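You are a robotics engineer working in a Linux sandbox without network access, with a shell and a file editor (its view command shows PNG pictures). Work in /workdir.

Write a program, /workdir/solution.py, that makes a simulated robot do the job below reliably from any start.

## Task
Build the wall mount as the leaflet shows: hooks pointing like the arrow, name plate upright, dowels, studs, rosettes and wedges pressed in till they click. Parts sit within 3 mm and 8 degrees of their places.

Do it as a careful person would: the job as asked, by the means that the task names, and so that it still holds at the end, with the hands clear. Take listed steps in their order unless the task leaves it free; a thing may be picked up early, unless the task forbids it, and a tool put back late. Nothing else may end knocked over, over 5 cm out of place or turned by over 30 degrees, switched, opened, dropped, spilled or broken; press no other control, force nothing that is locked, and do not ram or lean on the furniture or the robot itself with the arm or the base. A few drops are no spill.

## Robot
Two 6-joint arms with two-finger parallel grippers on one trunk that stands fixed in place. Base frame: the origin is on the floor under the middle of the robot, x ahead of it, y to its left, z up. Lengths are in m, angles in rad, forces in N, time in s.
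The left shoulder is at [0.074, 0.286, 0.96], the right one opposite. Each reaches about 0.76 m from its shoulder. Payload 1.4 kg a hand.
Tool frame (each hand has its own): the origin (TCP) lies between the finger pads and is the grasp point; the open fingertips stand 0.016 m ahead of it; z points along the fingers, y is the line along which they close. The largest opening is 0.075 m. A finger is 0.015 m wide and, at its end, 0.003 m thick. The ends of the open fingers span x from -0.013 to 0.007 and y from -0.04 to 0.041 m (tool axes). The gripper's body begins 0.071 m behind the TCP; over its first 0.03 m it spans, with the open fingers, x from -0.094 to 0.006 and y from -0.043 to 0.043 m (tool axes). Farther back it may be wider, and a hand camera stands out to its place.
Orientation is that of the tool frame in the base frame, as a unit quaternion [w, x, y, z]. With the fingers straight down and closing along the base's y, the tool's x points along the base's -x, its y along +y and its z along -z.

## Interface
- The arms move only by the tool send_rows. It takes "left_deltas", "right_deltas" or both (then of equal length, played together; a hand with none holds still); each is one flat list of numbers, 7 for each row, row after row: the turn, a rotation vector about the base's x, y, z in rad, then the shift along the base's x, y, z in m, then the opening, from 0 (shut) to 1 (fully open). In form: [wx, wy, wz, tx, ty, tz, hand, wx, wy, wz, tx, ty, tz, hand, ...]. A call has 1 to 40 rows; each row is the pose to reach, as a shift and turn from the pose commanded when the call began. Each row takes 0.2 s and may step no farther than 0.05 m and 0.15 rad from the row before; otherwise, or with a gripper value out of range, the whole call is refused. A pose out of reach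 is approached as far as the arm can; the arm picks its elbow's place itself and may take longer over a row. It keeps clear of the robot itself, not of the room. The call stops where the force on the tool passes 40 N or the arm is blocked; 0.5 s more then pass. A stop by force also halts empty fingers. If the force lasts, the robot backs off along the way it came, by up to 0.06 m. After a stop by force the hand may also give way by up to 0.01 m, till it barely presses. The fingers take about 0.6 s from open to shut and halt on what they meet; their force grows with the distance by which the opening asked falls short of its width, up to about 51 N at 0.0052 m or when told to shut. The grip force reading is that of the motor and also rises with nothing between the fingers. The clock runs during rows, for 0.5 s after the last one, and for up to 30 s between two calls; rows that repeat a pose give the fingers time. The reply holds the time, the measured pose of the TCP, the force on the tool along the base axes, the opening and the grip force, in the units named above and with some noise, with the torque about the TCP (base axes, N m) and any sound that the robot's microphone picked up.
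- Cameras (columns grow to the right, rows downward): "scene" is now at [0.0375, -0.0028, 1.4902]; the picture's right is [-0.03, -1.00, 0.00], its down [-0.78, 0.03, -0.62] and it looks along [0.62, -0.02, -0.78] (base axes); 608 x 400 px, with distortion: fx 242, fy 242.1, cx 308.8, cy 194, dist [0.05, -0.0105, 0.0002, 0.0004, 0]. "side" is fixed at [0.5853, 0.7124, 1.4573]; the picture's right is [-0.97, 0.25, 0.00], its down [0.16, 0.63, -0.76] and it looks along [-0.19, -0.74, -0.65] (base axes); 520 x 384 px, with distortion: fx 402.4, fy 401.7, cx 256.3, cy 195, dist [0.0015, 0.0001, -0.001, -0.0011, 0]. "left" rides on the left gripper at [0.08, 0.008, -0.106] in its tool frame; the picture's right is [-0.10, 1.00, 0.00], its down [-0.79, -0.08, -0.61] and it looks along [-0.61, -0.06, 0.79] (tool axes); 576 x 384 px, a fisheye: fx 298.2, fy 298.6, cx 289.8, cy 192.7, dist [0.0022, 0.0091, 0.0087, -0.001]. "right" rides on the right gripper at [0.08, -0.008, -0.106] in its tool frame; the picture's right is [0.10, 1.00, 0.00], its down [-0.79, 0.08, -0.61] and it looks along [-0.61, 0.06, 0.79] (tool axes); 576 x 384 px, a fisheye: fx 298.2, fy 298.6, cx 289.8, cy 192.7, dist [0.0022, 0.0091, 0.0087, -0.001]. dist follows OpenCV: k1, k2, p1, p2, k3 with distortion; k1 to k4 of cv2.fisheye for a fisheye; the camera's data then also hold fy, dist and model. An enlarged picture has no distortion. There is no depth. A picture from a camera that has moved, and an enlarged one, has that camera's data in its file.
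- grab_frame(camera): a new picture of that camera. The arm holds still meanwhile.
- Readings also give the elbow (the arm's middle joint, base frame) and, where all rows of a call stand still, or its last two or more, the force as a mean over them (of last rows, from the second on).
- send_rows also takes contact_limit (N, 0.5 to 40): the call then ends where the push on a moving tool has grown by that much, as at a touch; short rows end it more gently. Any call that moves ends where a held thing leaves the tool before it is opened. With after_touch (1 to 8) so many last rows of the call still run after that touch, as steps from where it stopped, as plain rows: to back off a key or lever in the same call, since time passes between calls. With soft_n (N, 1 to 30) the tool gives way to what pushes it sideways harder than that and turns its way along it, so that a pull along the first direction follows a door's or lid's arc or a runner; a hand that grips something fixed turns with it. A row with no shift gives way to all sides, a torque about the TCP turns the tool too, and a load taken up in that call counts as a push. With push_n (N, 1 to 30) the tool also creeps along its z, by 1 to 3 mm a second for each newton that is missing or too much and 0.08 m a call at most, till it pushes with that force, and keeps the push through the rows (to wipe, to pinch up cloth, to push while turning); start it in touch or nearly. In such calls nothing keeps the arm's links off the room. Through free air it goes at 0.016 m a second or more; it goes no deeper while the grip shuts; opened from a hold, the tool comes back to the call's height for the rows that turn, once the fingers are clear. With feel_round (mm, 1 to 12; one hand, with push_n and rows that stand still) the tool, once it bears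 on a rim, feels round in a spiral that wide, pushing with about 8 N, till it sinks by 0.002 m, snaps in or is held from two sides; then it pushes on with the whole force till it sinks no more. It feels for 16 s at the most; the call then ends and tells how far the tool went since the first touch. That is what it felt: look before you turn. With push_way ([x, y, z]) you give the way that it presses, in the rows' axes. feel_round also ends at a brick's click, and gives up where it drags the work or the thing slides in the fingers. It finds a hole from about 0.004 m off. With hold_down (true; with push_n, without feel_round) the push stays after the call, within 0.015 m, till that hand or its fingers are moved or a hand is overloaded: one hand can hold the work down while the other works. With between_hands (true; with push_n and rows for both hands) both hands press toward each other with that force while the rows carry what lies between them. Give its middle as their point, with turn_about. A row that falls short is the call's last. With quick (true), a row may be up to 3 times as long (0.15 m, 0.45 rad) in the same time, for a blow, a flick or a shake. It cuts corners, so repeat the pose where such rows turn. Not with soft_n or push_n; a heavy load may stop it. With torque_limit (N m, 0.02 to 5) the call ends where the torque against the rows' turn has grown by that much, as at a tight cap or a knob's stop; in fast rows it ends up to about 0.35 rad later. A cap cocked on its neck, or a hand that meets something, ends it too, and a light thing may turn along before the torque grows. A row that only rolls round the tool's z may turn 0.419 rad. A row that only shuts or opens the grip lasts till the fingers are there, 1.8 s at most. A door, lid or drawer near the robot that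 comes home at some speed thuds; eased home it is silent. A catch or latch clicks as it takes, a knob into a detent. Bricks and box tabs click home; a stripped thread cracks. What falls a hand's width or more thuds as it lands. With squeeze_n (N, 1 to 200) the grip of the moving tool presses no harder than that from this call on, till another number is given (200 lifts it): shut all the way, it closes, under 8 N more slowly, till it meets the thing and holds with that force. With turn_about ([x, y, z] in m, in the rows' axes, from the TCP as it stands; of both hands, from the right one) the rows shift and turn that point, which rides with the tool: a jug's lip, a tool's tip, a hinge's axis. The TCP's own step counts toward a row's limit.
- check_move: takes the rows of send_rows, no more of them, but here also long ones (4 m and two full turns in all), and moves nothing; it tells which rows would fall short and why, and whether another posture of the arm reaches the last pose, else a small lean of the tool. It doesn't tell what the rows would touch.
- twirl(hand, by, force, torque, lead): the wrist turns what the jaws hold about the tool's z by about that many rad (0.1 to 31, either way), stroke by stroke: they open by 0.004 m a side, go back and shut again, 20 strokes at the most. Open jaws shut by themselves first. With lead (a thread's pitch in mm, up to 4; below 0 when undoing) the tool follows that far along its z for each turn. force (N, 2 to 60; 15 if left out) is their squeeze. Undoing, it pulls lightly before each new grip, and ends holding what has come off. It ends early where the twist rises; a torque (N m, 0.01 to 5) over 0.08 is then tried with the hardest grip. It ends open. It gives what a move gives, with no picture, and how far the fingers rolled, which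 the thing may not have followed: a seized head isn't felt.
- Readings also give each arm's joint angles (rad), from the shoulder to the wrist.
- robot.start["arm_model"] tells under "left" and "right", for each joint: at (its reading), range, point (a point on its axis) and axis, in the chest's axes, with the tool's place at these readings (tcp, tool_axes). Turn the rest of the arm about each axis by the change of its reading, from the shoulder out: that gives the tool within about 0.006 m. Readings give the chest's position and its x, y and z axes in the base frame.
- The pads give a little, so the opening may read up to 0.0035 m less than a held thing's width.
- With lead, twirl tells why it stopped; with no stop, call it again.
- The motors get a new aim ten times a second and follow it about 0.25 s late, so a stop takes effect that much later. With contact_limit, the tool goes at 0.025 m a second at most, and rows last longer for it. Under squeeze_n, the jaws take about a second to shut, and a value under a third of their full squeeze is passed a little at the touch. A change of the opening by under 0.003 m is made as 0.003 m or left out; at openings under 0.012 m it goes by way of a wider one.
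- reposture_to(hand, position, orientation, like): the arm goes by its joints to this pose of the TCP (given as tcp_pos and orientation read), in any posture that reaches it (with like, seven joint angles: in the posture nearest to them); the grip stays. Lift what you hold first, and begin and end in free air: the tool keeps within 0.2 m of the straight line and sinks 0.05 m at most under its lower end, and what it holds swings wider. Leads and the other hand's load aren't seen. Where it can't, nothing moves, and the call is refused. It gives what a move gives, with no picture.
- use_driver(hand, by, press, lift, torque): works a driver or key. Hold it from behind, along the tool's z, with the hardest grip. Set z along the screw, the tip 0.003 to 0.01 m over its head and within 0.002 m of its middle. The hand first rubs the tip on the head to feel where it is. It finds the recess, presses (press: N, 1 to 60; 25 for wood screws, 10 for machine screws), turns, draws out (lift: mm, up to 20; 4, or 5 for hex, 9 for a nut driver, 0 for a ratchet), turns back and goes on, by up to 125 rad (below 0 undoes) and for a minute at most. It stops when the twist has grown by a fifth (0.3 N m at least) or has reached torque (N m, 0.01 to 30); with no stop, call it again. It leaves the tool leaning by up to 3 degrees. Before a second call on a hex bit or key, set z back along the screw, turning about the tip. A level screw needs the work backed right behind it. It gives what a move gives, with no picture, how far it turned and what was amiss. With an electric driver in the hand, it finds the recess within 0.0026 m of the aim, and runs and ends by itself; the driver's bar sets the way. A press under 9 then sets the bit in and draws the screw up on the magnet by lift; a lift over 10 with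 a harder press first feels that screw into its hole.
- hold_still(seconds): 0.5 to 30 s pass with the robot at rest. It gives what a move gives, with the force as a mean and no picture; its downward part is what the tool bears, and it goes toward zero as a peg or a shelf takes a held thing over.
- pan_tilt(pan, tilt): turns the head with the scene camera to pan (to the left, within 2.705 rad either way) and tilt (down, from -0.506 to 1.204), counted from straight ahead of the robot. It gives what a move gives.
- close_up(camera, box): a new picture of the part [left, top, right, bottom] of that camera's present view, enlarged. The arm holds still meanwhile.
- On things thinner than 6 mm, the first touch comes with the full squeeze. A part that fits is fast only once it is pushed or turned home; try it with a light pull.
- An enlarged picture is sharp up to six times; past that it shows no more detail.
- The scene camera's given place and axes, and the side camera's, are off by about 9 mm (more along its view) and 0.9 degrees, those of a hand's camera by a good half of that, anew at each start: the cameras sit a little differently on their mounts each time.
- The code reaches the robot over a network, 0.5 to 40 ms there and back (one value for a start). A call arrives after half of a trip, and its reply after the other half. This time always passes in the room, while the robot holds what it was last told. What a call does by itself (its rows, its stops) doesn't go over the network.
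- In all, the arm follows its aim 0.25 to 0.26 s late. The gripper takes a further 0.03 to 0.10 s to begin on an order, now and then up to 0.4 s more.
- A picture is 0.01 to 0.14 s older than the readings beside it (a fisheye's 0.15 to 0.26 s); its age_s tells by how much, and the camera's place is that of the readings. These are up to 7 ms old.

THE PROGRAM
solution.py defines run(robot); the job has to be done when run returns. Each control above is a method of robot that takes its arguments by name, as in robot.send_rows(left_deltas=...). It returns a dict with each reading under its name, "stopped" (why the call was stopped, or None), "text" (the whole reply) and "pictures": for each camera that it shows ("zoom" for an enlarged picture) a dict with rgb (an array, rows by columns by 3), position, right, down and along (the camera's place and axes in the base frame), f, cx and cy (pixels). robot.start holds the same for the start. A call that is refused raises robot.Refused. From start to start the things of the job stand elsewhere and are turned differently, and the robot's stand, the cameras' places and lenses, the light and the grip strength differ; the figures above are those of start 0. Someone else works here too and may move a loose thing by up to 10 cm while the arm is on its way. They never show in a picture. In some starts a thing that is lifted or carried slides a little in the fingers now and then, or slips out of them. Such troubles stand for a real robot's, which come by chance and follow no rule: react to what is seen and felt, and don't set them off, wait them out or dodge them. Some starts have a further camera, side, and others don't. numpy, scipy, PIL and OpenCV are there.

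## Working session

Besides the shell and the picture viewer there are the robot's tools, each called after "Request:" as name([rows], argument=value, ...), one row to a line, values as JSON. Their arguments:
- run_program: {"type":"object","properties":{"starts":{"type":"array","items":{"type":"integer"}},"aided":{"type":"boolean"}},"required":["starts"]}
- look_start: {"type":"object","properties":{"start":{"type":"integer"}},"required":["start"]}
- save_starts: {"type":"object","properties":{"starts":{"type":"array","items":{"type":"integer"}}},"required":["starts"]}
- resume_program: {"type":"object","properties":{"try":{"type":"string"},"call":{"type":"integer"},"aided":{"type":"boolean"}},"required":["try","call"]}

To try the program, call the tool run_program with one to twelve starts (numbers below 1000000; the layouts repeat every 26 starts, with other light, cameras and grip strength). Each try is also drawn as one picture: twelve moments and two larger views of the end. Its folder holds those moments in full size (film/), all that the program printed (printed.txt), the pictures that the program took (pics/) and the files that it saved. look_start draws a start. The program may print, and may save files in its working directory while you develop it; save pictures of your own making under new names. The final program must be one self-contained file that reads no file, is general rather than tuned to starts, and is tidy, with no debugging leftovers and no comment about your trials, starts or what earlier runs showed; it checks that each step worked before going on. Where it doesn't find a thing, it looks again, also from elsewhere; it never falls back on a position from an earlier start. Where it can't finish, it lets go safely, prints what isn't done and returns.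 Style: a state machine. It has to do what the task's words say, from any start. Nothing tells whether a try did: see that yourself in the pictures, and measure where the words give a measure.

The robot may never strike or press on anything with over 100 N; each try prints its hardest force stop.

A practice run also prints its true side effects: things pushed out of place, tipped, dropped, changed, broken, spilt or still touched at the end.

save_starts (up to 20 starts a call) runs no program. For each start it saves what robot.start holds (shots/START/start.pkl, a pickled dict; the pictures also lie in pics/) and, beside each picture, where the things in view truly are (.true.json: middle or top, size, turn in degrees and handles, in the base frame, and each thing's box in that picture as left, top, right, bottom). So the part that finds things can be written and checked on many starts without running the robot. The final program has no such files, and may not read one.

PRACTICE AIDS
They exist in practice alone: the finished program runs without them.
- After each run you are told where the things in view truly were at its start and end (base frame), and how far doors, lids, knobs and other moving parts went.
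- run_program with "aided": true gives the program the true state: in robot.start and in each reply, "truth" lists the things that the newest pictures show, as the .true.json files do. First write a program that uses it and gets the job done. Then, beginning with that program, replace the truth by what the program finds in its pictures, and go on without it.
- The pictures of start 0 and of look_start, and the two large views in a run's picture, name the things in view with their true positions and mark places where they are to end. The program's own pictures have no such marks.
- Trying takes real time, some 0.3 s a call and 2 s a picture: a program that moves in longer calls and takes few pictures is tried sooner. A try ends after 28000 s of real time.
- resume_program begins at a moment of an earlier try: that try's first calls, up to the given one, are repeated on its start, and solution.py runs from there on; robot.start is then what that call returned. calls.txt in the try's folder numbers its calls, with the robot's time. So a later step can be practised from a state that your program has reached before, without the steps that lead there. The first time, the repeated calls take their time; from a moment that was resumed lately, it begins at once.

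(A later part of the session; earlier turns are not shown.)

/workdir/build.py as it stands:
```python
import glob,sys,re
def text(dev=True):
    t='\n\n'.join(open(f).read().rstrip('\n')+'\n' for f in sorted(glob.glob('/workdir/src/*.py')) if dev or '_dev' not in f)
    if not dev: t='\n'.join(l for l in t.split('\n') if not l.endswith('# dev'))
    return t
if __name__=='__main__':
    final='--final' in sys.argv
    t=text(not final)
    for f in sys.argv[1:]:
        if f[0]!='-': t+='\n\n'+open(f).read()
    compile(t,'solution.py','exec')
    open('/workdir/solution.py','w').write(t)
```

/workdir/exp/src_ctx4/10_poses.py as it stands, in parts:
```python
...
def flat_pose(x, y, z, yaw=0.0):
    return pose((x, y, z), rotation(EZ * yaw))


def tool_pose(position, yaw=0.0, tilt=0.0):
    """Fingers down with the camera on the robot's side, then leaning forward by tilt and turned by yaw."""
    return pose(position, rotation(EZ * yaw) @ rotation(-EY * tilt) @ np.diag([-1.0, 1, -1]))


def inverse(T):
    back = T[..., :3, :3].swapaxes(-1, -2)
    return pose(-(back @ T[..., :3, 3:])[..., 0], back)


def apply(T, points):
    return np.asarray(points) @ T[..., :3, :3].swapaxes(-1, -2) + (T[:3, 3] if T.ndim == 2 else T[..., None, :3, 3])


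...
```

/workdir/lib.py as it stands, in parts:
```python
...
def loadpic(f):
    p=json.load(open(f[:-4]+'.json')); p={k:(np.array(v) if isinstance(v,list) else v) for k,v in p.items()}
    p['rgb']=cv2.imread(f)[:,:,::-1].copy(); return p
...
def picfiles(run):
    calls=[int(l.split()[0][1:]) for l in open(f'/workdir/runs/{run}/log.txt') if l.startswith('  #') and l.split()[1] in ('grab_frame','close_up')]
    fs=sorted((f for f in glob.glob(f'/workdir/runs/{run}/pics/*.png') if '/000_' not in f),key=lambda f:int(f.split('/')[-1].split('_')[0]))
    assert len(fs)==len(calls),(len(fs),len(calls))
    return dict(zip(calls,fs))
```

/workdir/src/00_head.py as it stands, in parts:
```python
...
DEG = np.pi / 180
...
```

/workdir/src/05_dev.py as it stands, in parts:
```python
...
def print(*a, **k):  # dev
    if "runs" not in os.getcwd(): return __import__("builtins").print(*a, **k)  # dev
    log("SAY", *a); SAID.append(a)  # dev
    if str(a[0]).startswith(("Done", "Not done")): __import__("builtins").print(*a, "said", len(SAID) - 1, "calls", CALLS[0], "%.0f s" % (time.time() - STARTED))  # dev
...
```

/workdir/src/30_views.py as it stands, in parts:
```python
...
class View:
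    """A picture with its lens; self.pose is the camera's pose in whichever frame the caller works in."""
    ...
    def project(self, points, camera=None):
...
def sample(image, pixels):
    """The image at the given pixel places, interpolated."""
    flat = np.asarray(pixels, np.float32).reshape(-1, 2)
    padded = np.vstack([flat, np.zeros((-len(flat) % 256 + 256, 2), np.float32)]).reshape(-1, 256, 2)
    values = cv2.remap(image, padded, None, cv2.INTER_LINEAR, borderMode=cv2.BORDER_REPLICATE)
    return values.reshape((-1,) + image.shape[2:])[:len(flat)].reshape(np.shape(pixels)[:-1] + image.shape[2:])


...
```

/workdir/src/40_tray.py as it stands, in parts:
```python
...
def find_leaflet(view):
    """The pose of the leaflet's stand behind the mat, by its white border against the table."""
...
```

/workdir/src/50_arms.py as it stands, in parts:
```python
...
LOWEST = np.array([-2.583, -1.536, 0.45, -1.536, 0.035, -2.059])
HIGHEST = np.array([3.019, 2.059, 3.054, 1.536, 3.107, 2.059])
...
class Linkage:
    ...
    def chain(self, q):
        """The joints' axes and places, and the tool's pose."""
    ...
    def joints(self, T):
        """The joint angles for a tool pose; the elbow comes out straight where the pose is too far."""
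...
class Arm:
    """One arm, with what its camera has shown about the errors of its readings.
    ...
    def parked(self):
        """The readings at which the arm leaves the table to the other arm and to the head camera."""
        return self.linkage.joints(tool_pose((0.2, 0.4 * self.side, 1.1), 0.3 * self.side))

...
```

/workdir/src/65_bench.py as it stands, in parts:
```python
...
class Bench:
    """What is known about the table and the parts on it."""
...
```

Request:
run_program(starts=[26,27,28,40,34,71])

```text
start 26: the program ran to its end; ended at 77 s after 68 calls; force stops 0; side effects: none; picture: runs/015_start26/film.png
truly, at the start (base frame, m): walnut batten middle [0.518, 0.193, 0.758], turned -90.0 degrees; pine hook middle [0.358, 0.364, 0.786], turned -55.0 degrees; pine hook middle [0.497, 0.325, 0.786], turned -58.0 degrees; walnut batten middle [0.518, -0.297, 0.758], turned -90.0 degrees; pine hook middle [0.364, 0.168, 0.786], turned -72.0 degrees; pine hook middle [0.59, 0.335, 0.786], turned 18.0 degrees; name plate middle [0.374, -0.039, 0.755], turned 25.0 degrees; maple dowel middle [0.45, -0.339, 0.768], turned -96.0 degrees; maple dowel middle [0.344, -0.1, 0.768], turned -69.0 degrees; maple dowel middle [0.666, -0.447, 0.757], turned -142.0 degrees; maple dowel middle [0.592, -0.398, 0.768], turned -117.0 degrees; red wedge middle [0.393, -0.43, 0.769], turned -90.0 degrees; red wedge middle [0.463, -0.43, 0.769], turned -90.0 degrees; red wedge middle [0.533, -0.43, 0.769], turned -90.0 degrees; red wedge middle [0.603, -0.43, 0.769], turned -90.0 degrees; brass stud middle [0.552, 0.329, 0.766], turned -36.0 degrees
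truly, at the end (base frame, m): walnut batten middle [0.518, 0.193, 0.758], turned -90.0 degrees; pine hook middle [0.358, 0.364, 0.786], turned -55.0 degrees; pine hook middle [0.497, 0.325, 0.786], turned -58.0 degrees; walnut batten middle [0.518, -0.297, 0.758], turned -90.0 degrees; pine hook middle [0.364, 0.168, 0.786], turned -72.0 degrees; pine hook middle [0.59, 0.335, 0.786], turned 18.0 degrees; name plate middle [0.374, -0.039, 0.755], turned 25.0 degrees; maple dowel middle [0.45, -0.339, 0.768], turned -96.0 degrees; maple dowel middle [0.344, -0.1, 0.768], turned -69.0 degrees; maple dowel middle [0.666, -0.447, 0.757], turned -142.0 degrees; maple dowel middle [0.592, -0.398, 0.768], turned -117.0 degrees; red wedge middle [0.393, -0.43, 0.769], turned -90.0 degrees; red wedge middle [0.463, -0.43, 0.769], turned -90.0 degrees; red wedge middle [0.533, -0.43, 0.769], turned -90.0 degrees; red wedge middle [0.603, -0.43, 0.769], turned -90.0 degrees; brass stud middle [0.552, 0.329, 0.766], turned -36.0 degrees

start 27: the program ran to its end; ended at 80 s after 68 calls; force stops 0; side effects: none; picture: runs/015_start27/film.png
truly, at the start (base frame, m): walnut batten middle [0.468, 0.243, 0.758], turned -90.0 degrees; pine hook middle [0.356, 0.462, 0.749], turned -156.0 degrees; pine hook middle [0.605, 0.39, 0.786], turned -104.0 degrees; walnut batten middle [0.588, -0.431, 0.755], turned -90.0 degrees; pine hook middle [0.499, 0.464, 0.749], turned -119.0 degrees; pine hook middle [0.447, 0.307, 0.786], turned 127.0 degrees; name plate middle [0.318, 0.015, 0.755], turned 178.0 degrees; maple dowel middle [0.296, -0.398, 0.768], turned -154.0 degrees; maple dowel middle [0.353, -0.194, 0.768], turned -41.0 degrees; maple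 dowel middle [0.458, -0.287, 0.768], turned 77.0 degrees; maple dowel middle [0.54, -0.22, 0.768], turned 66.0 degrees; red wedge middle [0.343, -0.38, 0.769], turned -90.0 degrees; red wedge middle [0.413, -0.38, 0.769], turned -90.0 degrees; red wedge middle [0.483, -0.38, 0.769], turned -90.0 degrees; red wedge middle [0.553, -0.38, 0.769], turned -90.0 degrees; brass stud middle [0.354, -0.114, 0.766], turned 135.0 degrees
truly, at the end (base frame, m): walnut batten middle [0.468, 0.243, 0.758], turned -90.0 degrees; pine hook middle [0.356, 0.462, 0.749], turned -156.0 degrees; pine hook middle [0.605, 0.39, 0.786], turned -104.0 degrees; walnut batten middle [0.588, -0.431, 0.755], turned -90.0 degrees; pine hook middle [0.499, 0.464, 0.749], turned -119.0 degrees; pine hook middle [0.447, 0.307, 0.786], turned 127.0 degrees; name plate middle [0.318, 0.015, 0.755], turned 178.0 degrees; maple dowel middle [0.296, -0.398, 0.768], turned -154.0 degrees; maple dowel middle [0.353, -0.194, 0.768], turned -41.0 degrees; maple dowel middle [0.458, -0.287, 0.768], turned 77.0 degrees; maple dowel middle [0.54, -0.22, 0.768], turned 66.0 degrees; red wedge middle [0.343, -0.38, 0.769], turned -90.0 degrees; red wedge middle [0.413, -0.38, 0.769], turned -90.0 degrees; red wedge middle [0.483, -0.38, 0.769], turned -90.0 degrees; red wedge middle [0.553, -0.38, 0.769], turned -90.0 degrees; brass stud middle [0.354, -0.114, 0.766], turned 135.0 degrees

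start 28: the program ran to its end; ended at 80 s after 68 calls; force stops 0; side effects: none; picture: runs/015_start28/film.png
truly, at the start (base frame, m): walnut batten middle [0.518, 0.293, 0.758], turned -90.0 degrees; pine hook middle [0.347, 0.14, 0.786], turned -9.0 degrees; pine hook middle [0.346, 0.398, 0.786], turned 159.0 degrees; walnut batten middle [0.518, -0.197, 0.758], turned -90.0 degrees; pine hook middle [0.533, 0.512, 0.749], turned 164.0 degrees; pine hook middle [0.622, 0.449, 0.786], turned 107.0 degrees; name plate middle [0.34, 0.307, 0.755], turned -76.0 degrees; maple dowel middle [0.367, -0.312, 0.768], turned 35.0 degrees; maple dowel middle [0.536, -0.241, 0.768], turned -66.0 degrees; maple dowel middle [0.319, -0.365, 0.746], turned 91.0 degrees; maple dowel middle [0.679, -0.205, 0.757], turned -10.0 degrees; red wedge middle [0.393, -0.33, 0.769], turned -90.0 degrees; red wedge middle [0.463, -0.33, 0.769], turned -90.0 degrees; red wedge middle [0.533, -0.33, 0.769], turned -90.0 degrees; red wedge middle [0.603, -0.33, 0.769], turned -90.0 degrees; brass stud middle [0.475, 0.374, 0.766], turned 107.0 degrees
truly, at the end (base frame, m): walnut batten middle [0.518, 0.293, 0.758], turned -90.0 degrees; pine hook middle [0.347, 0.14, 0.786], turned -9.0 degrees; pine hook middle [0.346, 0.398, 0.786], turned 159.0 degrees; walnut batten middle [0.518, -0.197, 0.758], turned -90.0 degrees; pine hook middle [0.533, 0.512, 0.749], turned 164.0 degrees; pine hook middle [0.622, 0.449, 0.786], turned 107.0 degrees; name plate middle [0.34, 0.307, 0.755], turned -76.0 degrees; maple dowel middle [0.367, -0.312, 0.768], turned 35.0 degrees; maple dowel middle [0.536, -0.241, 0.768], turned -66.0 degrees; maple dowel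 middle [0.319, -0.365, 0.746], turned 91.0 degrees; maple dowel middle [0.679, -0.205, 0.757], turned -10.0 degrees; red wedge middle [0.393, -0.33, 0.769], turned -90.0 degrees; red wedge middle [0.463, -0.33, 0.769], turned -90.0 degrees; red wedge middle [0.533, -0.33, 0.769], turned -90.0 degrees; red wedge middle [0.603, -0.33, 0.769], turned -90.0 degrees; brass stud middle [0.475, 0.374, 0.766], turned 107.0 degrees

start 40: the program ran to its end; ended at 78 s after 68 calls; force stops 0; side effects: none; picture: runs/015_start40/film.png
truly, at the start (base frame, m): walnut batten middle [0.468, 0.293, 0.758], turned -90.0 degrees; pine hook middle [0.457, 0.4, 0.786], turned 138.0 degrees; pine hook middle [0.402, 0.401, 0.786], turned -25.0 degrees; walnut batten middle [0.468, -0.197, 0.758], turned -90.0 degrees; pine hook middle [0.316, 0.342, 0.786], turned -14.0 degrees; pine hook middle [0.332, 0.247, 0.786], turned 76.0 degrees; name plate middle [0.279, -0.033, 0.751], turned 90.0 degrees; maple dowel middle [0.451, -0.243, 0.768], turned -154.0 degrees; maple dowel middle [0.39, -0.243, 0.768], turned -105.0 degrees; maple dowel middle [0.314, -0.337, 0.768], turned -31.0 degrees; maple dowel middle [0.636, -0.225, 0.757], turned -172.0 degrees; red wedge middle [0.343, -0.33, 0.769], turned -90.0 degrees; red wedge middle [0.413, -0.33, 0.769], turned -90.0 degrees; red wedge middle [0.483, -0.33, 0.769], turned -90.0 degrees; red wedge middle [0.553, -0.33, 0.769], turned -90.0 degrees; brass stud middle [0.369, 0.057, 0.766], turned -156.0 degrees
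truly, at the end (base frame, m): walnut batten middle [0.468, 0.293, 0.758], turned -90.0 degrees; pine hook middle [0.457, 0.4, 0.786], turned 138.0 degrees; pine hook middle [0.402, 0.401, 0.786], turned -25.0 degrees; walnut batten middle [0.468, -0.197, 0.758], turned -90.0 degrees; pine hook middle [0.316, 0.342, 0.786], turned -14.0 degrees; pine hook middle [0.332, 0.247, 0.786], turned 76.0 degrees; name plate middle [0.279, -0.033, 0.751], turned 90.0 degrees; maple dowel middle [0.451, -0.243, 0.768], turned -154.0 degrees; maple dowel middle [0.39, -0.243, 0.768], turned -105.0 degrees; maple dowel middle [0.314, -0.337, 0.768], turned -31.0 degrees; maple dowel middle [0.636, -0.225, 0.757], turned -172.0 degrees; red wedge middle [0.343, -0.33, 0.769], turned -90.0 degrees; red wedge middle [0.413, -0.33, 0.769], turned -90.0 degrees; red wedge middle [0.483, -0.33, 0.769], turned -90.0 degrees; red wedge middle [0.553, -0.33, 0.769], turned -90.0 degrees; brass stud middle [0.369, 0.057, 0.766], turned -156.0 degrees

start 34: the program ran to its end; ended at 77 s after 68 calls; force stops 0; side effects: none; picture: runs/015_start34/film.png
truly, at the start (base frame, m): walnut batten middle [0.568, 0.343, 0.758], turned -90.0 degrees; pine hook middle [0.66, 0.486, 0.786], turned 25.0 degrees; pine hook middle [0.443, 0.311, 0.786], turned 3.0 degrees; walnut batten middle [0.568, -0.147, 0.758], turned -90.0 degrees; pine hook middle [0.547, 0.457, 0.786], turned 1.0 degrees; pine hook middle [0.399, 0.479, 0.786], turned -94.0 degrees; name plate middle [0.421, 0.13, 0.755], turned -176.0 degrees; maple dowel middle [0.457, -0.239, 0.768], turned 160.0 degrees; maple dowel middle [0.434, -0.315, 0.768], turned -129.0 degrees; maple dowel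 middle [0.683, -0.301, 0.768], turned 71.0 degrees; maple dowel middle [0.692, -0.147, 0.768], turned 174.0 degrees; red wedge middle [0.443, -0.28, 0.769], turned -90.0 degrees; red wedge middle [0.513, -0.28, 0.769], turned -90.0 degrees; red wedge middle [0.583, -0.28, 0.769], turned -90.0 degrees; red wedge middle [0.653, -0.28, 0.769], turned -90.0 degrees; brass stud middle [0.402, -0.012, 0.766], turned -6.0 degrees
truly, at the end (base frame, m): walnut batten middle [0.568, 0.343, 0.758], turned -90.0 degrees; pine hook middle [0.66, 0.486, 0.786], turned 25.0 degrees; pine hook middle [0.443, 0.311, 0.786], turned 3.0 degrees; walnut batten middle [0.568, -0.147, 0.758], turned -90.0 degrees; pine hook middle [0.547, 0.457, 0.786], turned 1.0 degrees; pine hook middle [0.399, 0.479, 0.786], turned -94.0 degrees; name plate middle [0.421, 0.13, 0.755], turned -176.0 degrees; maple dowel middle [0.457, -0.239, 0.768], turned 160.0 degrees; maple dowel middle [0.434, -0.315, 0.768], turned -129.0 degrees; maple dowel middle [0.683, -0.301, 0.768], turned 71.0 degrees; maple dowel middle [0.692, -0.147, 0.768], turned 174.0 degrees; red wedge middle [0.443, -0.28, 0.769], turned -90.0 degrees; red wedge middle [0.513, -0.28, 0.769], turned -90.0 degrees; red wedge middle [0.583, -0.28, 0.769], turned -90.0 degrees; red wedge middle [0.653, -0.28, 0.769], turned -90.0 degrees; brass stud middle [0.402, -0.012, 0.766], turned -6.0 degrees

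start 71: the program ran to its end; ended at 78 s after 68 calls; force stops 0; side effects: none; picture: runs/015_start71/film.png
truly, at the start (base frame, m): walnut batten middle [0.518, 0.243, 0.758], turned -90.0 degrees; pine hook middle [0.417, 0.416, 0.786], turned -94.0 degrees; pine hook middle [0.383, 0.203, 0.786], turned 19.0 degrees; walnut batten middle [0.518, -0.247, 0.758], turned -90.0 degrees; pine hook middle [0.606, 0.382, 0.786], turned -145.0 degrees; pine hook middle [0.39, 0.263, 0.786], turned 69.0 degrees; name plate middle [0.342, -0.014, 0.755], turned -96.0 degrees; maple dowel middle [0.402, -0.105, 0.768], turned 152.0 degrees; maple dowel middle [0.483, -0.344, 0.768], turned 104.0 degrees; maple dowel middle [0.385, -0.21, 0.768], turned 70.0 degrees; maple dowel middle [0.68, -0.302, 0.757], turned 133.0 degrees; red wedge middle [0.393, -0.38, 0.769], turned -90.0 degrees; red wedge middle [0.463, -0.38, 0.769], turned -90.0 degrees; red wedge middle [0.533, -0.38, 0.769], turned -90.0 degrees; red wedge middle [0.603, -0.38, 0.769], turned -90.0 degrees; brass stud middle [0.42, 0.129, 0.766], turned -100.0 degrees
truly, at the end (base frame, m): walnut batten middle [0.518, 0.243, 0.758], turned -90.0 degrees; pine hook middle [0.417, 0.416, 0.786], turned -94.0 degrees; pine hook middle [0.383, 0.203, 0.786], turned 19.0 degrees; walnut batten middle [0.518, -0.247, 0.758], turned -90.0 degrees; pine hook middle [0.606, 0.382, 0.786], turned -145.0 degrees; pine hook middle [0.39, 0.263, 0.786], turned 69.0 degrees; name plate middle [0.342, -0.014, 0.755], turned -96.0 degrees; maple dowel middle [0.402, -0.105, 0.768], turned 152.0 degrees; maple dowel middle [0.483, -0.344, 0.768], turned 104.0 degrees; maple dowel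 middle [0.385, -0.21, 0.768], turned 70.0 degrees; maple dowel middle [0.68, -0.302, 0.757], turned 133.0 degrees; red wedge middle [0.393, -0.38, 0.769], turned -90.0 degrees; red wedge middle [0.463, -0.38, 0.769], turned -90.0 degrees; red wedge middle [0.533, -0.38, 0.769], turned -90.0 degrees; red wedge middle [0.603, -0.38, 0.769], turned -90.0 degrees; brass stud middle [0.42, 0.129, 0.766], turned -100.0 degrees
```

```bash
cd /workdir; grep -A14 -m1 CRASH runs/015_start26/log.txt | cut -c1-200; grep SAY runs/015_start26/log.txt | head -3
```

```text
SAY survey: the left hand did not get through: it fell short
SAY survey: the left hand did not get through: it fell short
SAY survey: the left hand did not get through: it fell short
```

```bash
cd /workdir; head -24 runs/015_start26/log.txt | cut -c1-250; ./py - <<'F'
from lib import *
a=Arm('left');print(a.parked,LOWEST,HIGHEST)
F
```

```text
== PREPARE None 0 s, cpu 1, 149 MB
  #1 t1 left 5  at [ 246.6  420.  1030.3] F [-0.4, 0.1, -1.4] gap 75.0/0
     lag [-48.6 -21.1 66.3 | -0.3 -0.1 9.0]
  #2 t2 right 5  at [ 224.2 -446.6 1031.4] F [0.6, -0.6, 0.5] gap 75.0/0
     lag [-26.1 48.0 65.2 | 0.6 0.0 -8.7]
  #4 grab_frame scene
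  #5 close_up scene
  #6 close_up scene
tray [ 0.546 -0.051  0.732] -0.586 0.816
== SURVEY None 9 s, cpu 3, 438 MB
  #7 t7 left 9  at [-295.5  473.4  299.3] F [0.8, 0.7, 0.4] gap 75.0/0
     lag [-47.5 -20.9 65.0 | -0.4 0.1 8.7]
SAY survey: the left hand did not get through: it fell short
== RECOVER None 10 s, cpu 3, 438 MB
== SURVEY None 10 s, cpu 3, 438 MB
  #8 t8 left 9  at [-298.1  473.4  300. ] F [0.6, 1.4, 1.2] gap 75.0/0
     lag [-44.9 -20.9 64.3 | -0.4 0.3 8.2]
SAY survey: the left hand did not get through: it fell short
== RECOVER None 11 s, cpu 3, 438 MB
== SURVEY None 11 s, cpu 3, 438 MB
  #9 t9 left 9  at [-298.3  473.   300.5] F [0.8, -0.2, -0.4] gap 75.0/0
     lag [-44.7 -20.5 63.8 | -0.4 0.3 8.2]
SAY survey: the left hand did not get through: it fell short
== RECOVER None 12 s, cpu 3, 438 MB
[-0.5556 -0.1091  1.4339  1.8169  1.5708 -0.2556] [-2.583 -1.536  0.45  -1.536  0.035 -2.059] [3.019 2.059 3.054 1.536 3.107 2.059]
```

```bash
cd /workdir; grep -A3 "def parked" exp/src_ctx4/50_arms.py; cat > /tmp/t.py <<'F'
from lib import *
import resource
mem=lambda:resource.getrusage(0).ru_maxrss//1000
a=Arm('left')
for p,yaw,t in (((0.2,0.4,1.1),.3,0),((0.22,0.41,1.08),.3,20),((0.22,0.42,1.06),.4,20),((0.2,0.42,1.05),.5,15),((0.2,0.43,1.04),.5,15)):
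    q=a.linkage.joints(tool_pose(p,yaw,t*DEG));print(q,a.linkage.chain(q)[1][2:5].round(2).tolist())
print(mem())
d=loadpic(picfiles('015_start26')[4]);w=View(d);w.pose=inverse(flat_pose(.546,-.051,.732))@w.told
L=find_leaflet(w);print(mem())
b=Bench(inverse(flat_pose(.546,-.051,.732)),L);print(mem())
F
./py /tmp/t.py; cat src/40_tray.py | sed -n 45,80p
```

```text
    def parked(self):
        """The readings at which the arm leaves the table to the other arm and to the head camera."""
        return self.linkage.joints(tool_pose((0.2, 0.47 * self.side, 1.03), 0.4 * self.side))

[-0.5556 -0.1091  1.4339  1.8169  1.5708 -0.2556] [[0.05, 0.3, 1.22], [0.24, 0.41, 1.34], [0.24, 0.41, 1.27]]
[-0.6281 -0.3485  1.6943  1.464   1.4604 -0.3096] [[0.0, 0.26, 1.21], [0.19, 0.39, 1.32], [0.21, 0.41, 1.25]]
[-0.6637 -0.3622  1.7901  1.3757  1.4815 -0.2485] [[0.0, 0.25, 1.21], [0.19, 0.4, 1.3], [0.21, 0.41, 1.23]]
[-0.7092 -0.3559  1.8183  1.4228  1.517  -0.2023] [[0.01, 0.25, 1.21], [0.19, 0.41, 1.29], [0.2, 0.42, 1.22]]
[-0.7491 -0.3434  1.8522  1.3787  1.507  -0.2409] [[0.01, 0.25, 1.21], [0.19, 0.42, 1.28], [0.2, 0.43, 1.21]]
145
426
426
        tray.add_hole(x, y, 14 * MM, 13.85 * MM)
    tray.mouths += [box_corners(x + np.array([-4.4, 4.4]) * MM, y + np.array([-9.8, 9.8]) * MM, [14 * MM])
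                    for x, y in WEDGE_RACK]
    return tray


TRAY = make_tray()
LEAFLET = Shape(10 * MM)
LEAFLET.add_prism([(-0.008, 0), (0.2, 0), (0.142, 0.28)], -0.22, 0.22, pose(R=rotation(EX * np.pi / 2)))


def tray_likeness(view, others=()):
    """A function that tells for a camera pose how well wood and mat lie where the picture has them."""
    spots = np.stack(np.meshgrid(np.arange(MAT[0] + 0.005, MAT[1], 0.008),
                                 np.arange(0.005 - MAT[2], MAT[2], 0.008), [0.5 * MM]), -1).reshape(-1, 3)
    spots = spots[view.holds(view.project(spots), 15)]
    for shape, T in others:
        spots = spots[~shape.hides(apply(inverse(T), view.eye), apply(inverse(T), spots), 6 * MM)]
    wood = TRAY.hides(view.eye, spots, 0)
    weights = np.where(wood, 1 / max(wood.sum(), 1), -1 / max((~wood).sum(), 1))
    red, _, blue = np.moveaxis(view.blurred(1.5) ** (1 / 2.2), 2, 0)
    warmth = cv2.GaussianBlur(np.tanh(((red - blue) / (red + blue + 0.08) + 0.12) * 8), (0, 0), 2)
    return lambda camera: sample(warmth, view.project(spots, camera)) @ weights


def find_leaflet(view):
    """The pose of the leaflet's stand behind the mat, by its white border against the table."""
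    along, up = np.linspace(-0.19, 0.19, 20), np.linspace(0.02, 0.12, 6)
    border = np.vstack([np.c_[along * 0, along], np.c_[up, up * 0 + 0.205], np.c_[up, up * 0 - 0.205]])
    outward = np.repeat([(-1, 0), (0, 1), (0, -1)], (20, 6, 6), axis=0) * 7 * MM
    inside, outside = ((border + side * outward) @ [(0.47, 0, 0.88), (0, 1, 0)] for side in (-1, 1))
    light = np.log(view.blurred(0.7).sum(2) + 0.01)
    x, y, yaw = box_corners(np.arange(0.11, 0.32, 0.005), np.arange(-0.25, 0.25, 0.007), np.arange(-24, 25, 2) * DEG).T
    poses = pose(np.c_[x, y, x * 0 + TABLE], rotation(np.outer(yaw, EZ)))
    steps = sample(light, view.project(apply(poses, inside))) - sample(light, view.project(apply(poses, outside)))
    return poses[np.tanh(steps * 4).mean(1).argmax()]
```

```bash
cd /workdir; python3 - <<'F'
import sys; sys.path.insert(0,'/workdir'); from ed import *
sub('50_arms.py','tool_pose((0.2, 0.4 * self.side, 1.1), 0.3 * self.side)','tool_pose((0.2, 0.43 * self.side, 1.04), 0.5 * self.side, 0.25)')
sub('40_tray.py','''    steps = sample(light, view.project(apply(poses, inside))) - sample(light, view.project(apply(poses, outside)))
    return poses[np.tanh(steps * 4).mean(1).argmax()]''','''    steps = (sample(light, view.project(apply(some, inside))) - sample(light, view.project(apply(some, outside)))
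             for some in np.array_split(poses, 20))
    return poses[np.concatenate([np.tanh(step * 4).mean(1) for step in steps]).argmax()]''')
F
./py /tmp/t.py | tail -2; python3 build.py; rm -rf runs/015_*; df -h . | tail -1
```

```text
148
148
/dev/vda        252G  3.9G   78G   5% /
```

Request:
run_program(starts=[26,27,28,40,34,71])

```text
start 26: the program ran to its end; ended at 1402 s after 1036 calls; force stops 0; side effects: none; picture: runs/016_start26/film.png
truly, at the start (base frame, m): walnut batten middle [0.518, 0.193, 0.758], turned -90.0 degrees; pine hook middle [0.358, 0.364, 0.786], turned -55.0 degrees; pine hook middle [0.497, 0.325, 0.786], turned -58.0 degrees; walnut batten middle [0.518, -0.297, 0.758], turned -90.0 degrees; pine hook middle [0.364, 0.168, 0.786], turned -72.0 degrees; pine hook middle [0.59, 0.335, 0.786], turned 18.0 degrees; name plate middle [0.374, -0.039, 0.755], turned 25.0 degrees; maple dowel middle [0.45, -0.339, 0.768], turned -96.0 degrees; maple dowel middle [0.344, -0.1, 0.768], turned -69.0 degrees; maple dowel middle [0.666, -0.447, 0.757], turned -142.0 degrees; maple dowel middle [0.592, -0.398, 0.768], turned -117.0 degrees; red wedge middle [0.393, -0.43, 0.769], turned -90.0 degrees; red wedge middle [0.463, -0.43, 0.769], turned -90.0 degrees; red wedge middle [0.533, -0.43, 0.769], turned -90.0 degrees; red wedge middle [0.603, -0.43, 0.769], turned -90.0 degrees; brass stud middle [0.552, 0.329, 0.766], turned -36.0 degrees
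truly, at the end (base frame, m): walnut batten middle [0.539, 0.023, 0.777], turned -90.0 degrees; pine hook middle [0.591, 0.024, 0.805], turned -88.0 degrees; pine hook middle [0.509, 0.023, 0.805], turned -90.0 degrees; walnut batten middle [0.539, -0.128, 0.777], turned -90.0 degrees; pine hook middle [0.592, -0.128, 0.805], turned -90.0 degrees; pine hook middle [0.51, -0.128, 0.805], turned -90.0 degrees; name plate middle [0.539, -0.052, 0.774], turned -90.0 degrees; maple dowel middle [0.46, -0.127, 0.774], turned -172.0 degrees; maple dowel middle [0.618, 0.023, 0.774], turned 35.0 degrees; maple dowel middle [0.618, -0.127, 0.774], turned -172.0 degrees; maple dowel middle [0.46, 0.023, 0.774], turned 79.0 degrees; red wedge middle [0.486, 0.023, 0.788], turned -89.0 degrees; red wedge middle [0.568, -0.127, 0.789], turned -89.0 degrees; red wedge middle [0.568, 0.023, 0.788], turned -89.0 degrees; red wedge middle [0.486, -0.127, 0.788], turned -90.0 degrees; brass stud middle [0.539, -0.021, 0.775], turned -82.0 degrees
Not done: 1 x wedge said 7 calls 1035 1970 s

start 27: the program ran to its end; ended at 1266 s after 891 calls; force stops 0; side effects: none; picture: runs/016_start27/film.png
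truly, at the start (base frame, m): walnut batten middle [0.468, 0.243, 0.758], turned -90.0 degrees; pine hook middle [0.356, 0.462, 0.749], turned -156.0 degrees; pine hook middle [0.605, 0.39, 0.786], turned -104.0 degrees; walnut batten middle [0.588, -0.431, 0.755], turned -90.0 degrees; pine hook middle [0.499, 0.464, 0.749], turned -119.0 degrees; pine hook middle [0.447, 0.307, 0.786], turned 127.0 degrees; name plate middle [0.318, 0.015, 0.755], turned 178.0 degrees; maple dowel middle [0.296, -0.398, 0.768], turned -154.0 degrees; maple dowel middle [0.353, -0.194, 0.768], turned -41.0 degrees; maple dowel middle [0.458, -0.287, 0.768], turned 77.0 degrees; maple dowel middle [0.54, -0.22, 0.768], turned 66.0 degrees; red wedge middle [0.343, -0.38, 0.769], turned -90.0 degrees; red wedge middle [0.413, -0.38, 0.769], turned -90.0 degrees; red wedge middle [0.483, -0.38, 0.769], turned -90.0 degrees; red wedge middle [0.553, -0.38, 0.769], turned -90.0 degrees; brass stud middle [0.354, -0.114, 0.766], turned 135.0 degrees
truly, at the end (base frame, m): walnut batten middle [0.488, 0.073, 0.777], turned -90.0 degrees; pine hook middle [0.459, 0.073, 0.805], turned -90.0 degrees; pine hook middle [0.542, -0.078, 0.805], turned -91.0 degrees; walnut batten middle [0.489, -0.078, 0.777], turned -90.0 degrees; pine hook middle [0.46, -0.078, 0.805], turned -90.0 degrees; pine hook middle [0.541, 0.073, 0.805], turned -90.0 degrees; name plate middle [0.489, -0.002, 0.774], turned -90.0 degrees; maple dowel middle [0.41, -0.078, 0.774], turned 161.0 degrees; maple dowel middle [0.568, 0.073, 0.774], turned -40.0 degrees; maple dowel middle [0.409, 0.073, 0.774], turned 32.0 degrees; maple dowel middle [0.568, -0.077, 0.774], turned -126.0 degrees; red wedge middle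 [0.435, 0.073, 0.788], turned -90.0 degrees; red wedge middle [0.436, -0.077, 0.788], turned -90.0 degrees; red wedge middle [0.517, 0.073, 0.788], turned -90.0 degrees; red wedge middle [0.518, -0.077, 0.788], turned -91.0 degrees; brass stud middle [0.489, -0.033, 0.775], turned -15.0 degrees
Done. said 2 calls 890 1610 s

start 28: the program ran to its end; ended at 1344 s after 988 calls; force stops 0; side effects: none; picture: runs/016_start28/film.png
truly, at the start (base frame, m): walnut batten middle [0.518, 0.293, 0.758], turned -90.0 degrees; pine hook middle [0.347, 0.14, 0.786], turned -9.0 degrees; pine hook middle [0.346, 0.398, 0.786], turned 159.0 degrees; walnut batten middle [0.518, -0.197, 0.758], turned -90.0 degrees; pine hook middle [0.533, 0.512, 0.749], turned 164.0 degrees; pine hook middle [0.622, 0.449, 0.786], turned 107.0 degrees; name plate middle [0.34, 0.307, 0.755], turned -76.0 degrees; maple dowel middle [0.367, -0.312, 0.768], turned 35.0 degrees; maple dowel middle [0.536, -0.241, 0.768], turned -66.0 degrees; maple dowel middle [0.319, -0.365, 0.746], turned 91.0 degrees; maple dowel middle [0.679, -0.205, 0.757], turned -10.0 degrees; red wedge middle [0.393, -0.33, 0.769], turned -90.0 degrees; red wedge middle [0.463, -0.33, 0.769], turned -90.0 degrees; red wedge middle [0.533, -0.33, 0.769], turned -90.0 degrees; red wedge middle [0.603, -0.33, 0.769], turned -90.0 degrees; brass stud middle [0.475, 0.374, 0.766], turned 107.0 degrees
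truly, at the end (base frame, m): walnut batten middle [0.539, 0.123, 0.777], turned -90.0 degrees; pine hook middle [0.592, -0.028, 0.805], turned -90.0 degrees; pine hook middle [0.592, 0.123, 0.805], turned -90.0 degrees; walnut batten middle [0.539, -0.028, 0.777], turned -90.0 degrees; pine hook middle [0.51, -0.028, 0.805], turned -90.0 degrees; pine hook middle [0.509, 0.123, 0.805], turned -90.0 degrees; name plate middle [0.538, 0.048, 0.774], turned -90.0 degrees; maple dowel middle [0.618, 0.123, 0.774], turned 97.0 degrees; maple dowel middle [0.46, -0.028, 0.774], turned 144.0 degrees; maple dowel middle [0.46, 0.122, 0.774], turned 174.0 degrees; maple dowel middle [0.618, -0.027, 0.774], turned -13.0 degrees; red wedge middle [0.485, 0.123, 0.788], turned -90.0 degrees; red wedge middle [0.485, -0.027, 0.788], turned -90.0 degrees; red wedge middle [0.567, 0.123, 0.788], turned -90.0 degrees; red wedge middle [0.567, -0.027, 0.789], turned -90.0 degrees; brass stud middle [0.539, 0.017, 0.775], turned 92.0 degrees
Not done: 1 x wedge said 6 calls 987 1920 s

start 40: the program ran to its end; ended at 379 s after 250 calls; force stops 0; side effects: none; picture: runs/016_start40/film.png
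truly, at the start (base frame, m): walnut batten middle [0.468, 0.293, 0.758], turned -90.0 degrees; pine hook middle [0.457, 0.4, 0.786], turned 138.0 degrees; pine hook middle [0.402, 0.401, 0.786], turned -25.0 degrees; walnut batten middle [0.468, -0.197, 0.758], turned -90.0 degrees; pine hook middle [0.316, 0.342, 0.786], turned -14.0 degrees; pine hook middle [0.332, 0.247, 0.786], turned 76.0 degrees; name plate middle [0.279, -0.033, 0.751], turned 90.0 degrees; maple dowel middle [0.451, -0.243, 0.768], turned -154.0 degrees; maple dowel middle [0.39, -0.243, 0.768], turned -105.0 degrees; maple dowel middle [0.314, -0.337, 0.768], turned -31.0 degrees; maple dowel middle [0.636, -0.225, 0.757], turned -172.0 degrees; red wedge middle [0.343, -0.33, 0.769], turned -90.0 degrees; red wedge middle [0.413, -0.33, 0.769], turned -90.0 degrees; red wedge middle [0.483, -0.33, 0.769], turned -90.0 degrees; red wedge middle [0.553, -0.33, 0.769], turned -90.0 degrees; brass stud middle [0.369, 0.057, 0.766], turned -156.0 degrees
truly, at the end (base frame, m): walnut batten middle [0.489, 0.123, 0.777], turned -90.0 degrees; pine hook middle [0.457, 0.4, 0.786], turned 138.0 degrees; pine hook middle [0.402, 0.401, 0.786], turned -25.0 degrees; walnut batten middle [0.489, -0.027, 0.777], turned -90.0 degrees; pine hook middle [0.316, 0.342, 0.786], turned -14.0 degrees; pine hook middle [0.332, 0.247, 0.786], turned 76.0 degrees; name plate middle [0.279, -0.033, 0.751], turned 90.0 degrees; maple dowel middle [0.409, 0.123, 0.774], turned 75.0 degrees; maple dowel middle [0.567, 0.123, 0.774], turned -149.0 degrees; maple dowel middle [0.409, -0.027, 0.774], turned -167.0 degrees; maple dowel middle [0.567, -0.027, 0.774], turned -157.0 degrees; red wedge middle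 [0.343, -0.33, 0.769], turned -90.0 degrees; red wedge middle [0.413, -0.33, 0.769], turned -90.0 degrees; red wedge middle [0.483, -0.33, 0.769], turned -90.0 degrees; red wedge middle [0.553, -0.33, 0.769], turned -90.0 degrees; brass stud middle [0.369, 0.057, 0.766], turned -156.0 degrees
Not done: 1 x plate, 2 x stud, 2 x rosette, 4 x hook, 4 x wedge said 1 calls 249 486 s

start 34: the program ran to its end; ended at 1445 s after 1016 calls; force stops 0; side effects: none; picture: runs/016_start34/film.png
truly, at the start (base frame, m): walnut batten middle [0.568, 0.343, 0.758], turned -90.0 degrees; pine hook middle [0.66, 0.486, 0.786], turned 25.0 degrees; pine hook middle [0.443, 0.311, 0.786], turned 3.0 degrees; walnut batten middle [0.568, -0.147, 0.758], turned -90.0 degrees; pine hook middle [0.547, 0.457, 0.786], turned 1.0 degrees; pine hook middle [0.399, 0.479, 0.786], turned -94.0 degrees; name plate middle [0.421, 0.13, 0.755], turned -176.0 degrees; maple dowel middle [0.457, -0.239, 0.768], turned 160.0 degrees; maple dowel middle [0.434, -0.315, 0.768], turned -129.0 degrees; maple dowel middle [0.683, -0.301, 0.768], turned 71.0 degrees; maple dowel middle [0.692, -0.147, 0.768], turned 174.0 degrees; red wedge middle [0.443, -0.28, 0.769], turned -90.0 degrees; red wedge middle [0.513, -0.28, 0.769], turned -90.0 degrees; red wedge middle [0.583, -0.28, 0.769], turned -90.0 degrees; red wedge middle [0.653, -0.28, 0.769], turned -90.0 degrees; brass stud middle [0.402, -0.012, 0.766], turned -6.0 degrees
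truly, at the end (base frame, m): walnut batten middle [0.589, 0.173, 0.777], turned -90.0 degrees; pine hook middle [0.56, 0.022, 0.805], turned -90.0 degrees; pine hook middle [0.641, 0.174, 0.805], turned -89.0 degrees; walnut batten middle [0.589, 0.023, 0.777], turned -90.0 degrees; pine hook middle [0.559, 0.173, 0.805], turned -89.0 degrees; pine hook middle [0.642, 0.023, 0.805], turned -90.0 degrees; name plate middle [0.59, 0.098, 0.774], turned -88.0 degrees; maple dowel middle [0.668, 0.173, 0.774], turned -170.0 degrees; maple dowel middle [0.51, 0.023, 0.774], turned 82.0 degrees; maple dowel middle [0.668, 0.023, 0.774], turned 57.0 degrees; maple dowel middle [0.509, 0.173, 0.774], turned 173.0 degrees; red wedge middle [0.536, 0.023, 0.788], turned -90.0 degrees; red wedge middle [0.535, 0.173, 0.788], turned -91.0 degrees; red wedge middle [0.618, 0.023, 0.788], turned -90.0 degrees; red wedge middle [0.617, 0.173, 0.789], turned -91.0 degrees; brass stud middle [0.589, 0.129, 0.775], turned 99.0 degrees
Not done: 1 x plate, 1 x stud, 1 x wedge said 13 calls 1015 1928 s

start 71: the program ran to its end; ended at 1343 s after 983 calls; force stops 0; side effects: none; picture: runs/016_start71/film.png
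truly, at the start (base frame, m): walnut batten middle [0.518, 0.243, 0.758], turned -90.0 degrees; pine hook middle [0.417, 0.416, 0.786], turned -94.0 degrees; pine hook middle [0.383, 0.203, 0.786], turned 19.0 degrees; walnut batten middle [0.518, -0.247, 0.758], turned -90.0 degrees; pine hook middle [0.606, 0.382, 0.786], turned -145.0 degrees; pine hook middle [0.39, 0.263, 0.786], turned 69.0 degrees; name plate middle [0.342, -0.014, 0.755], turned -96.0 degrees; maple dowel middle [0.402, -0.105, 0.768], turned 152.0 degrees; maple dowel middle [0.483, -0.344, 0.768], turned 104.0 degrees; maple dowel middle [0.385, -0.21, 0.768], turned 70.0 degrees; maple dowel middle [0.68, -0.302, 0.757], turned 133.0 degrees; red wedge middle [0.393, -0.38, 0.769], turned -90.0 degrees; red wedge middle [0.463, -0.38, 0.769], turned -90.0 degrees; red wedge middle [0.533, -0.38, 0.769], turned -90.0 degrees; red wedge middle [0.603, -0.38, 0.769], turned -90.0 degrees; brass stud middle [0.42, 0.129, 0.766], turned -100.0 degrees
truly, at the end (base frame, m): walnut batten middle [0.538, 0.072, 0.777], turned -89.0 degrees; pine hook middle [0.509, 0.072, 0.805], turned -90.0 degrees; pine hook middle [0.591, -0.077, 0.805], turned -90.0 degrees; walnut batten middle [0.539, -0.078, 0.777], turned -89.0 degrees; pine hook middle [0.51, -0.078, 0.805], turned -89.0 degrees; pine hook middle [0.59, 0.073, 0.805], turned -89.0 degrees; name plate middle [0.539, -0.003, 0.774], turned -90.0 degrees; maple dowel middle [0.617, 0.073, 0.774], turned 136.0 degrees; maple dowel middle [0.618, -0.077, 0.774], turned -180.0 degrees; maple dowel middle [0.46, -0.078, 0.774], turned 71.0 degrees; maple dowel middle [0.459, 0.072, 0.774], turned 149.0 degrees; red wedge middle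 [0.486, -0.078, 0.788], turned -89.0 degrees; red wedge middle [0.485, 0.072, 0.788], turned -90.0 degrees; red wedge middle [0.533, -0.38, 0.769], turned -90.0 degrees; red wedge middle [0.568, -0.077, 0.789], turned -90.0 degrees; brass stud middle [0.538, 0.029, 0.775], turned 169.0 degrees
Not done: 2 x wedge said 9 calls 982 1879 s
```

```bash
cd /workdir; cat lg; for s in 26 27 28 40 34 71; do echo "--- $s"; W=150 ./lg 016_start$s '/^==/{s=$2" "$3} /^SAY|GIVE|CRASH|BLOCKED|release at|INJECT/{print NR,s,$0}'; grep "^==" runs/016_start$s/log.txt | tail -1; done
```

```text
#!/bin/bash
# lg RUN [awk range]: the log without the call lines
d=$(ls -d /workdir/runs/${1}* | tail -1); grep -v -E "^  #[0-9]+ (grab_frame|close_up)|^     lag|^look|^    [a-z]+ \[" $d/log.txt | { if [ -z "$A" ]; then grep -v -E "^  #[0-9]+ t.*gap [0-9./-]+$"; else cat; fi; } | awk "${2:-1}" | cut -c1-${W:-200}
--- 26
52 ENTER dowel BLOCKED
64 ENTER dowel BLOCKED
204 CARRY batten SAY carry: the right hand did not get through: stopped in row 9 (right hand): the held thing left the tool; the commanded pose is now
206 RECOVER batten SAY The batten has left the fingers.
336 ENTER stud BLOCKED
393 GRASP rosette SAY grasp: the fingers did not shut on the rosette as planned
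452 CHECK rosette SAY The rosette is not where it was taken to be.
518 ALIGN hook release at [ 44.4 -75.   19. ] +26/0 True
531 ALIGN hook release at [ 44.4 -75.   19. ] +21/0 True
540 ALIGN hook release at [ 44.4 -75.   19. ] +27/0 True
578 ALIGN hook release at [44.4 75.  19. ] +39/0 True
667 CHECK hook SAY The hook is not where it was taken to be.
805 ENTER wedge BLOCKED
812 ALIGN wedge SAY align: the hand or the wedge met something on the way down
814 RECOVER wedge release at [-145. -378.    0.] +31/0 False
910 PRESS wedge SAY The wedge cannot be pressed home.
929 FINISH wedge SAY Not done: 1 x wedge
== FINISH wedge 1936 s, cpu 180, 450 MB
--- 27
220 CHECK plate SAY The plate is off its place.
347 ENTER rosette BLOCKED
357 ENTER rosette BLOCKED
443 CHECK hook SAY The hook is not where it was taken to be.
769 FINISH None SAY Done.
== FINISH None 1578 s, cpu 172, 450 MB
--- 28
72 ALIGN dowel release at [79. 75.  6.] +54/-0 True
272 CHECK plate SAY The plate is off its place.
439 ALIGN hook release at [ 44.4 -75.   19. ] +35/1 True
467 APPROACH hook SAY The hook is not where it was taken to be.
684 ALIGN wedge release at [-53.5 -75.   19. ] +44/-1 True
727 ALIGN wedge release at [-146.    0.    0.] -2/120 False
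739 PUSH wedge SAY push: the wedge stops short
741 RECOVER wedge release at [-146.    0.    0.] -2/-30 False
747 ALIGN wedge SAY align: the hand or the wedge met something on the way down
749 RECOVER wedge release at [-106. -188.    0.] -2/-0 False
761 PUSH wedge SAY push: the wedge stops short
782 ALIGN wedge release at [28.5 75.  25. ] +37/-0 True
844 PRESS wedge SAY The wedge cannot be pressed home.
862 FINISH wedge SAY Not done: 1 x wedge
== FINISH wedge 1888 s, cpu 172, 458 MB
--- 40
205 DRAG plate SAY No hand can take the plate as it lies.
211 FINISH plate SAY Not done: 1 x plate, 2 x stud, 2 x rosette, 4 x hook, 4 x wedge
== FINISH plate 469 s, cpu 55, 440 MB
--- 34
59 APPROACH dowel SAY The dowel is not where it was taken to be.
84 CHECK dowel SAY The dowel is not where it was taken to be.
357 ENTER stud BLOCKED
367 ENTER stud BLOCKED
379 ENTER stud BLOCKED
392 ENTER stud BLOCKED
404 ENTER stud BLOCKED
405 ENTER stud SAY enter: the stud does not go in
407 RECOVER stud release at [-158.   90.    2.] +41/30 False
429 CHECK plate SAY The plate is not where it was taken to be.
456 CHECK plate SAY The plate is not where it was taken to be.
485 CHECK plate SAY The plate is not where it was taken to be.
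518 CHECK plate SAY The plate is not where it was taken to be.
546 PLAN plate GIVE UP plate
625 ALIGN hook release at [44.4 75.  19. ] +34/0 True
942 CHECK wedge SAY The wedge is not where it was taken to be.
965 CHECK wedge SAY The wedge is not where it was taken to be.
976 CHECK wedge SAY The wedge is not where it was taken to be.
990 CHECK wedge SAY The wedge is not where it was taken to be.
1001 CHECK wedge SAY The wedge is not where it was taken to be.
1012 CHECK wedge SAY The wedge is not where it was taken to be.
1018 PLAN None GIVE UP wedge
1033 FINISH None SAY Not done: 1 x plate, 1 x stud, 1 x wedge
== FINISH None 1902 s, cpu 243, 458 MB
--- 71
143 ENTER dowel BLOCKED
154 ENTER dowel BLOCKED
250 CHECK plate SAY The plate is off its place.
343 ENTER stud BLOCKED
347 ALIGN stud SAY align: the plate does not show in its place
349 RECOVER stud release at [-158.   90.    2.] -20/150 False
452 APPROACH rosette SAY The rosette is not where it was taken to be.
507 CHECK rosette SAY The rosette is not where it was taken to be.
671 ALIGN hook release at [-37.6 -75.   19. ] +34/0 True
780 CHECK wedge SAY The wedge is not where it was taken to be.
804 CHECK wedge SAY The wedge is off its place.
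814 CHECK wedge SAY The wedge is not where it was taken to be.
824 CHECK wedge SAY The wedge is not where it was taken to be.
834 CHECK wedge SAY The wedge is not where it was taken to be.
838 PLAN wedge GIVE UP wedge
857 FINISH None SAY Not done: 2 x wedge
== FINISH None 1845 s, cpu 185, 449 MB
```

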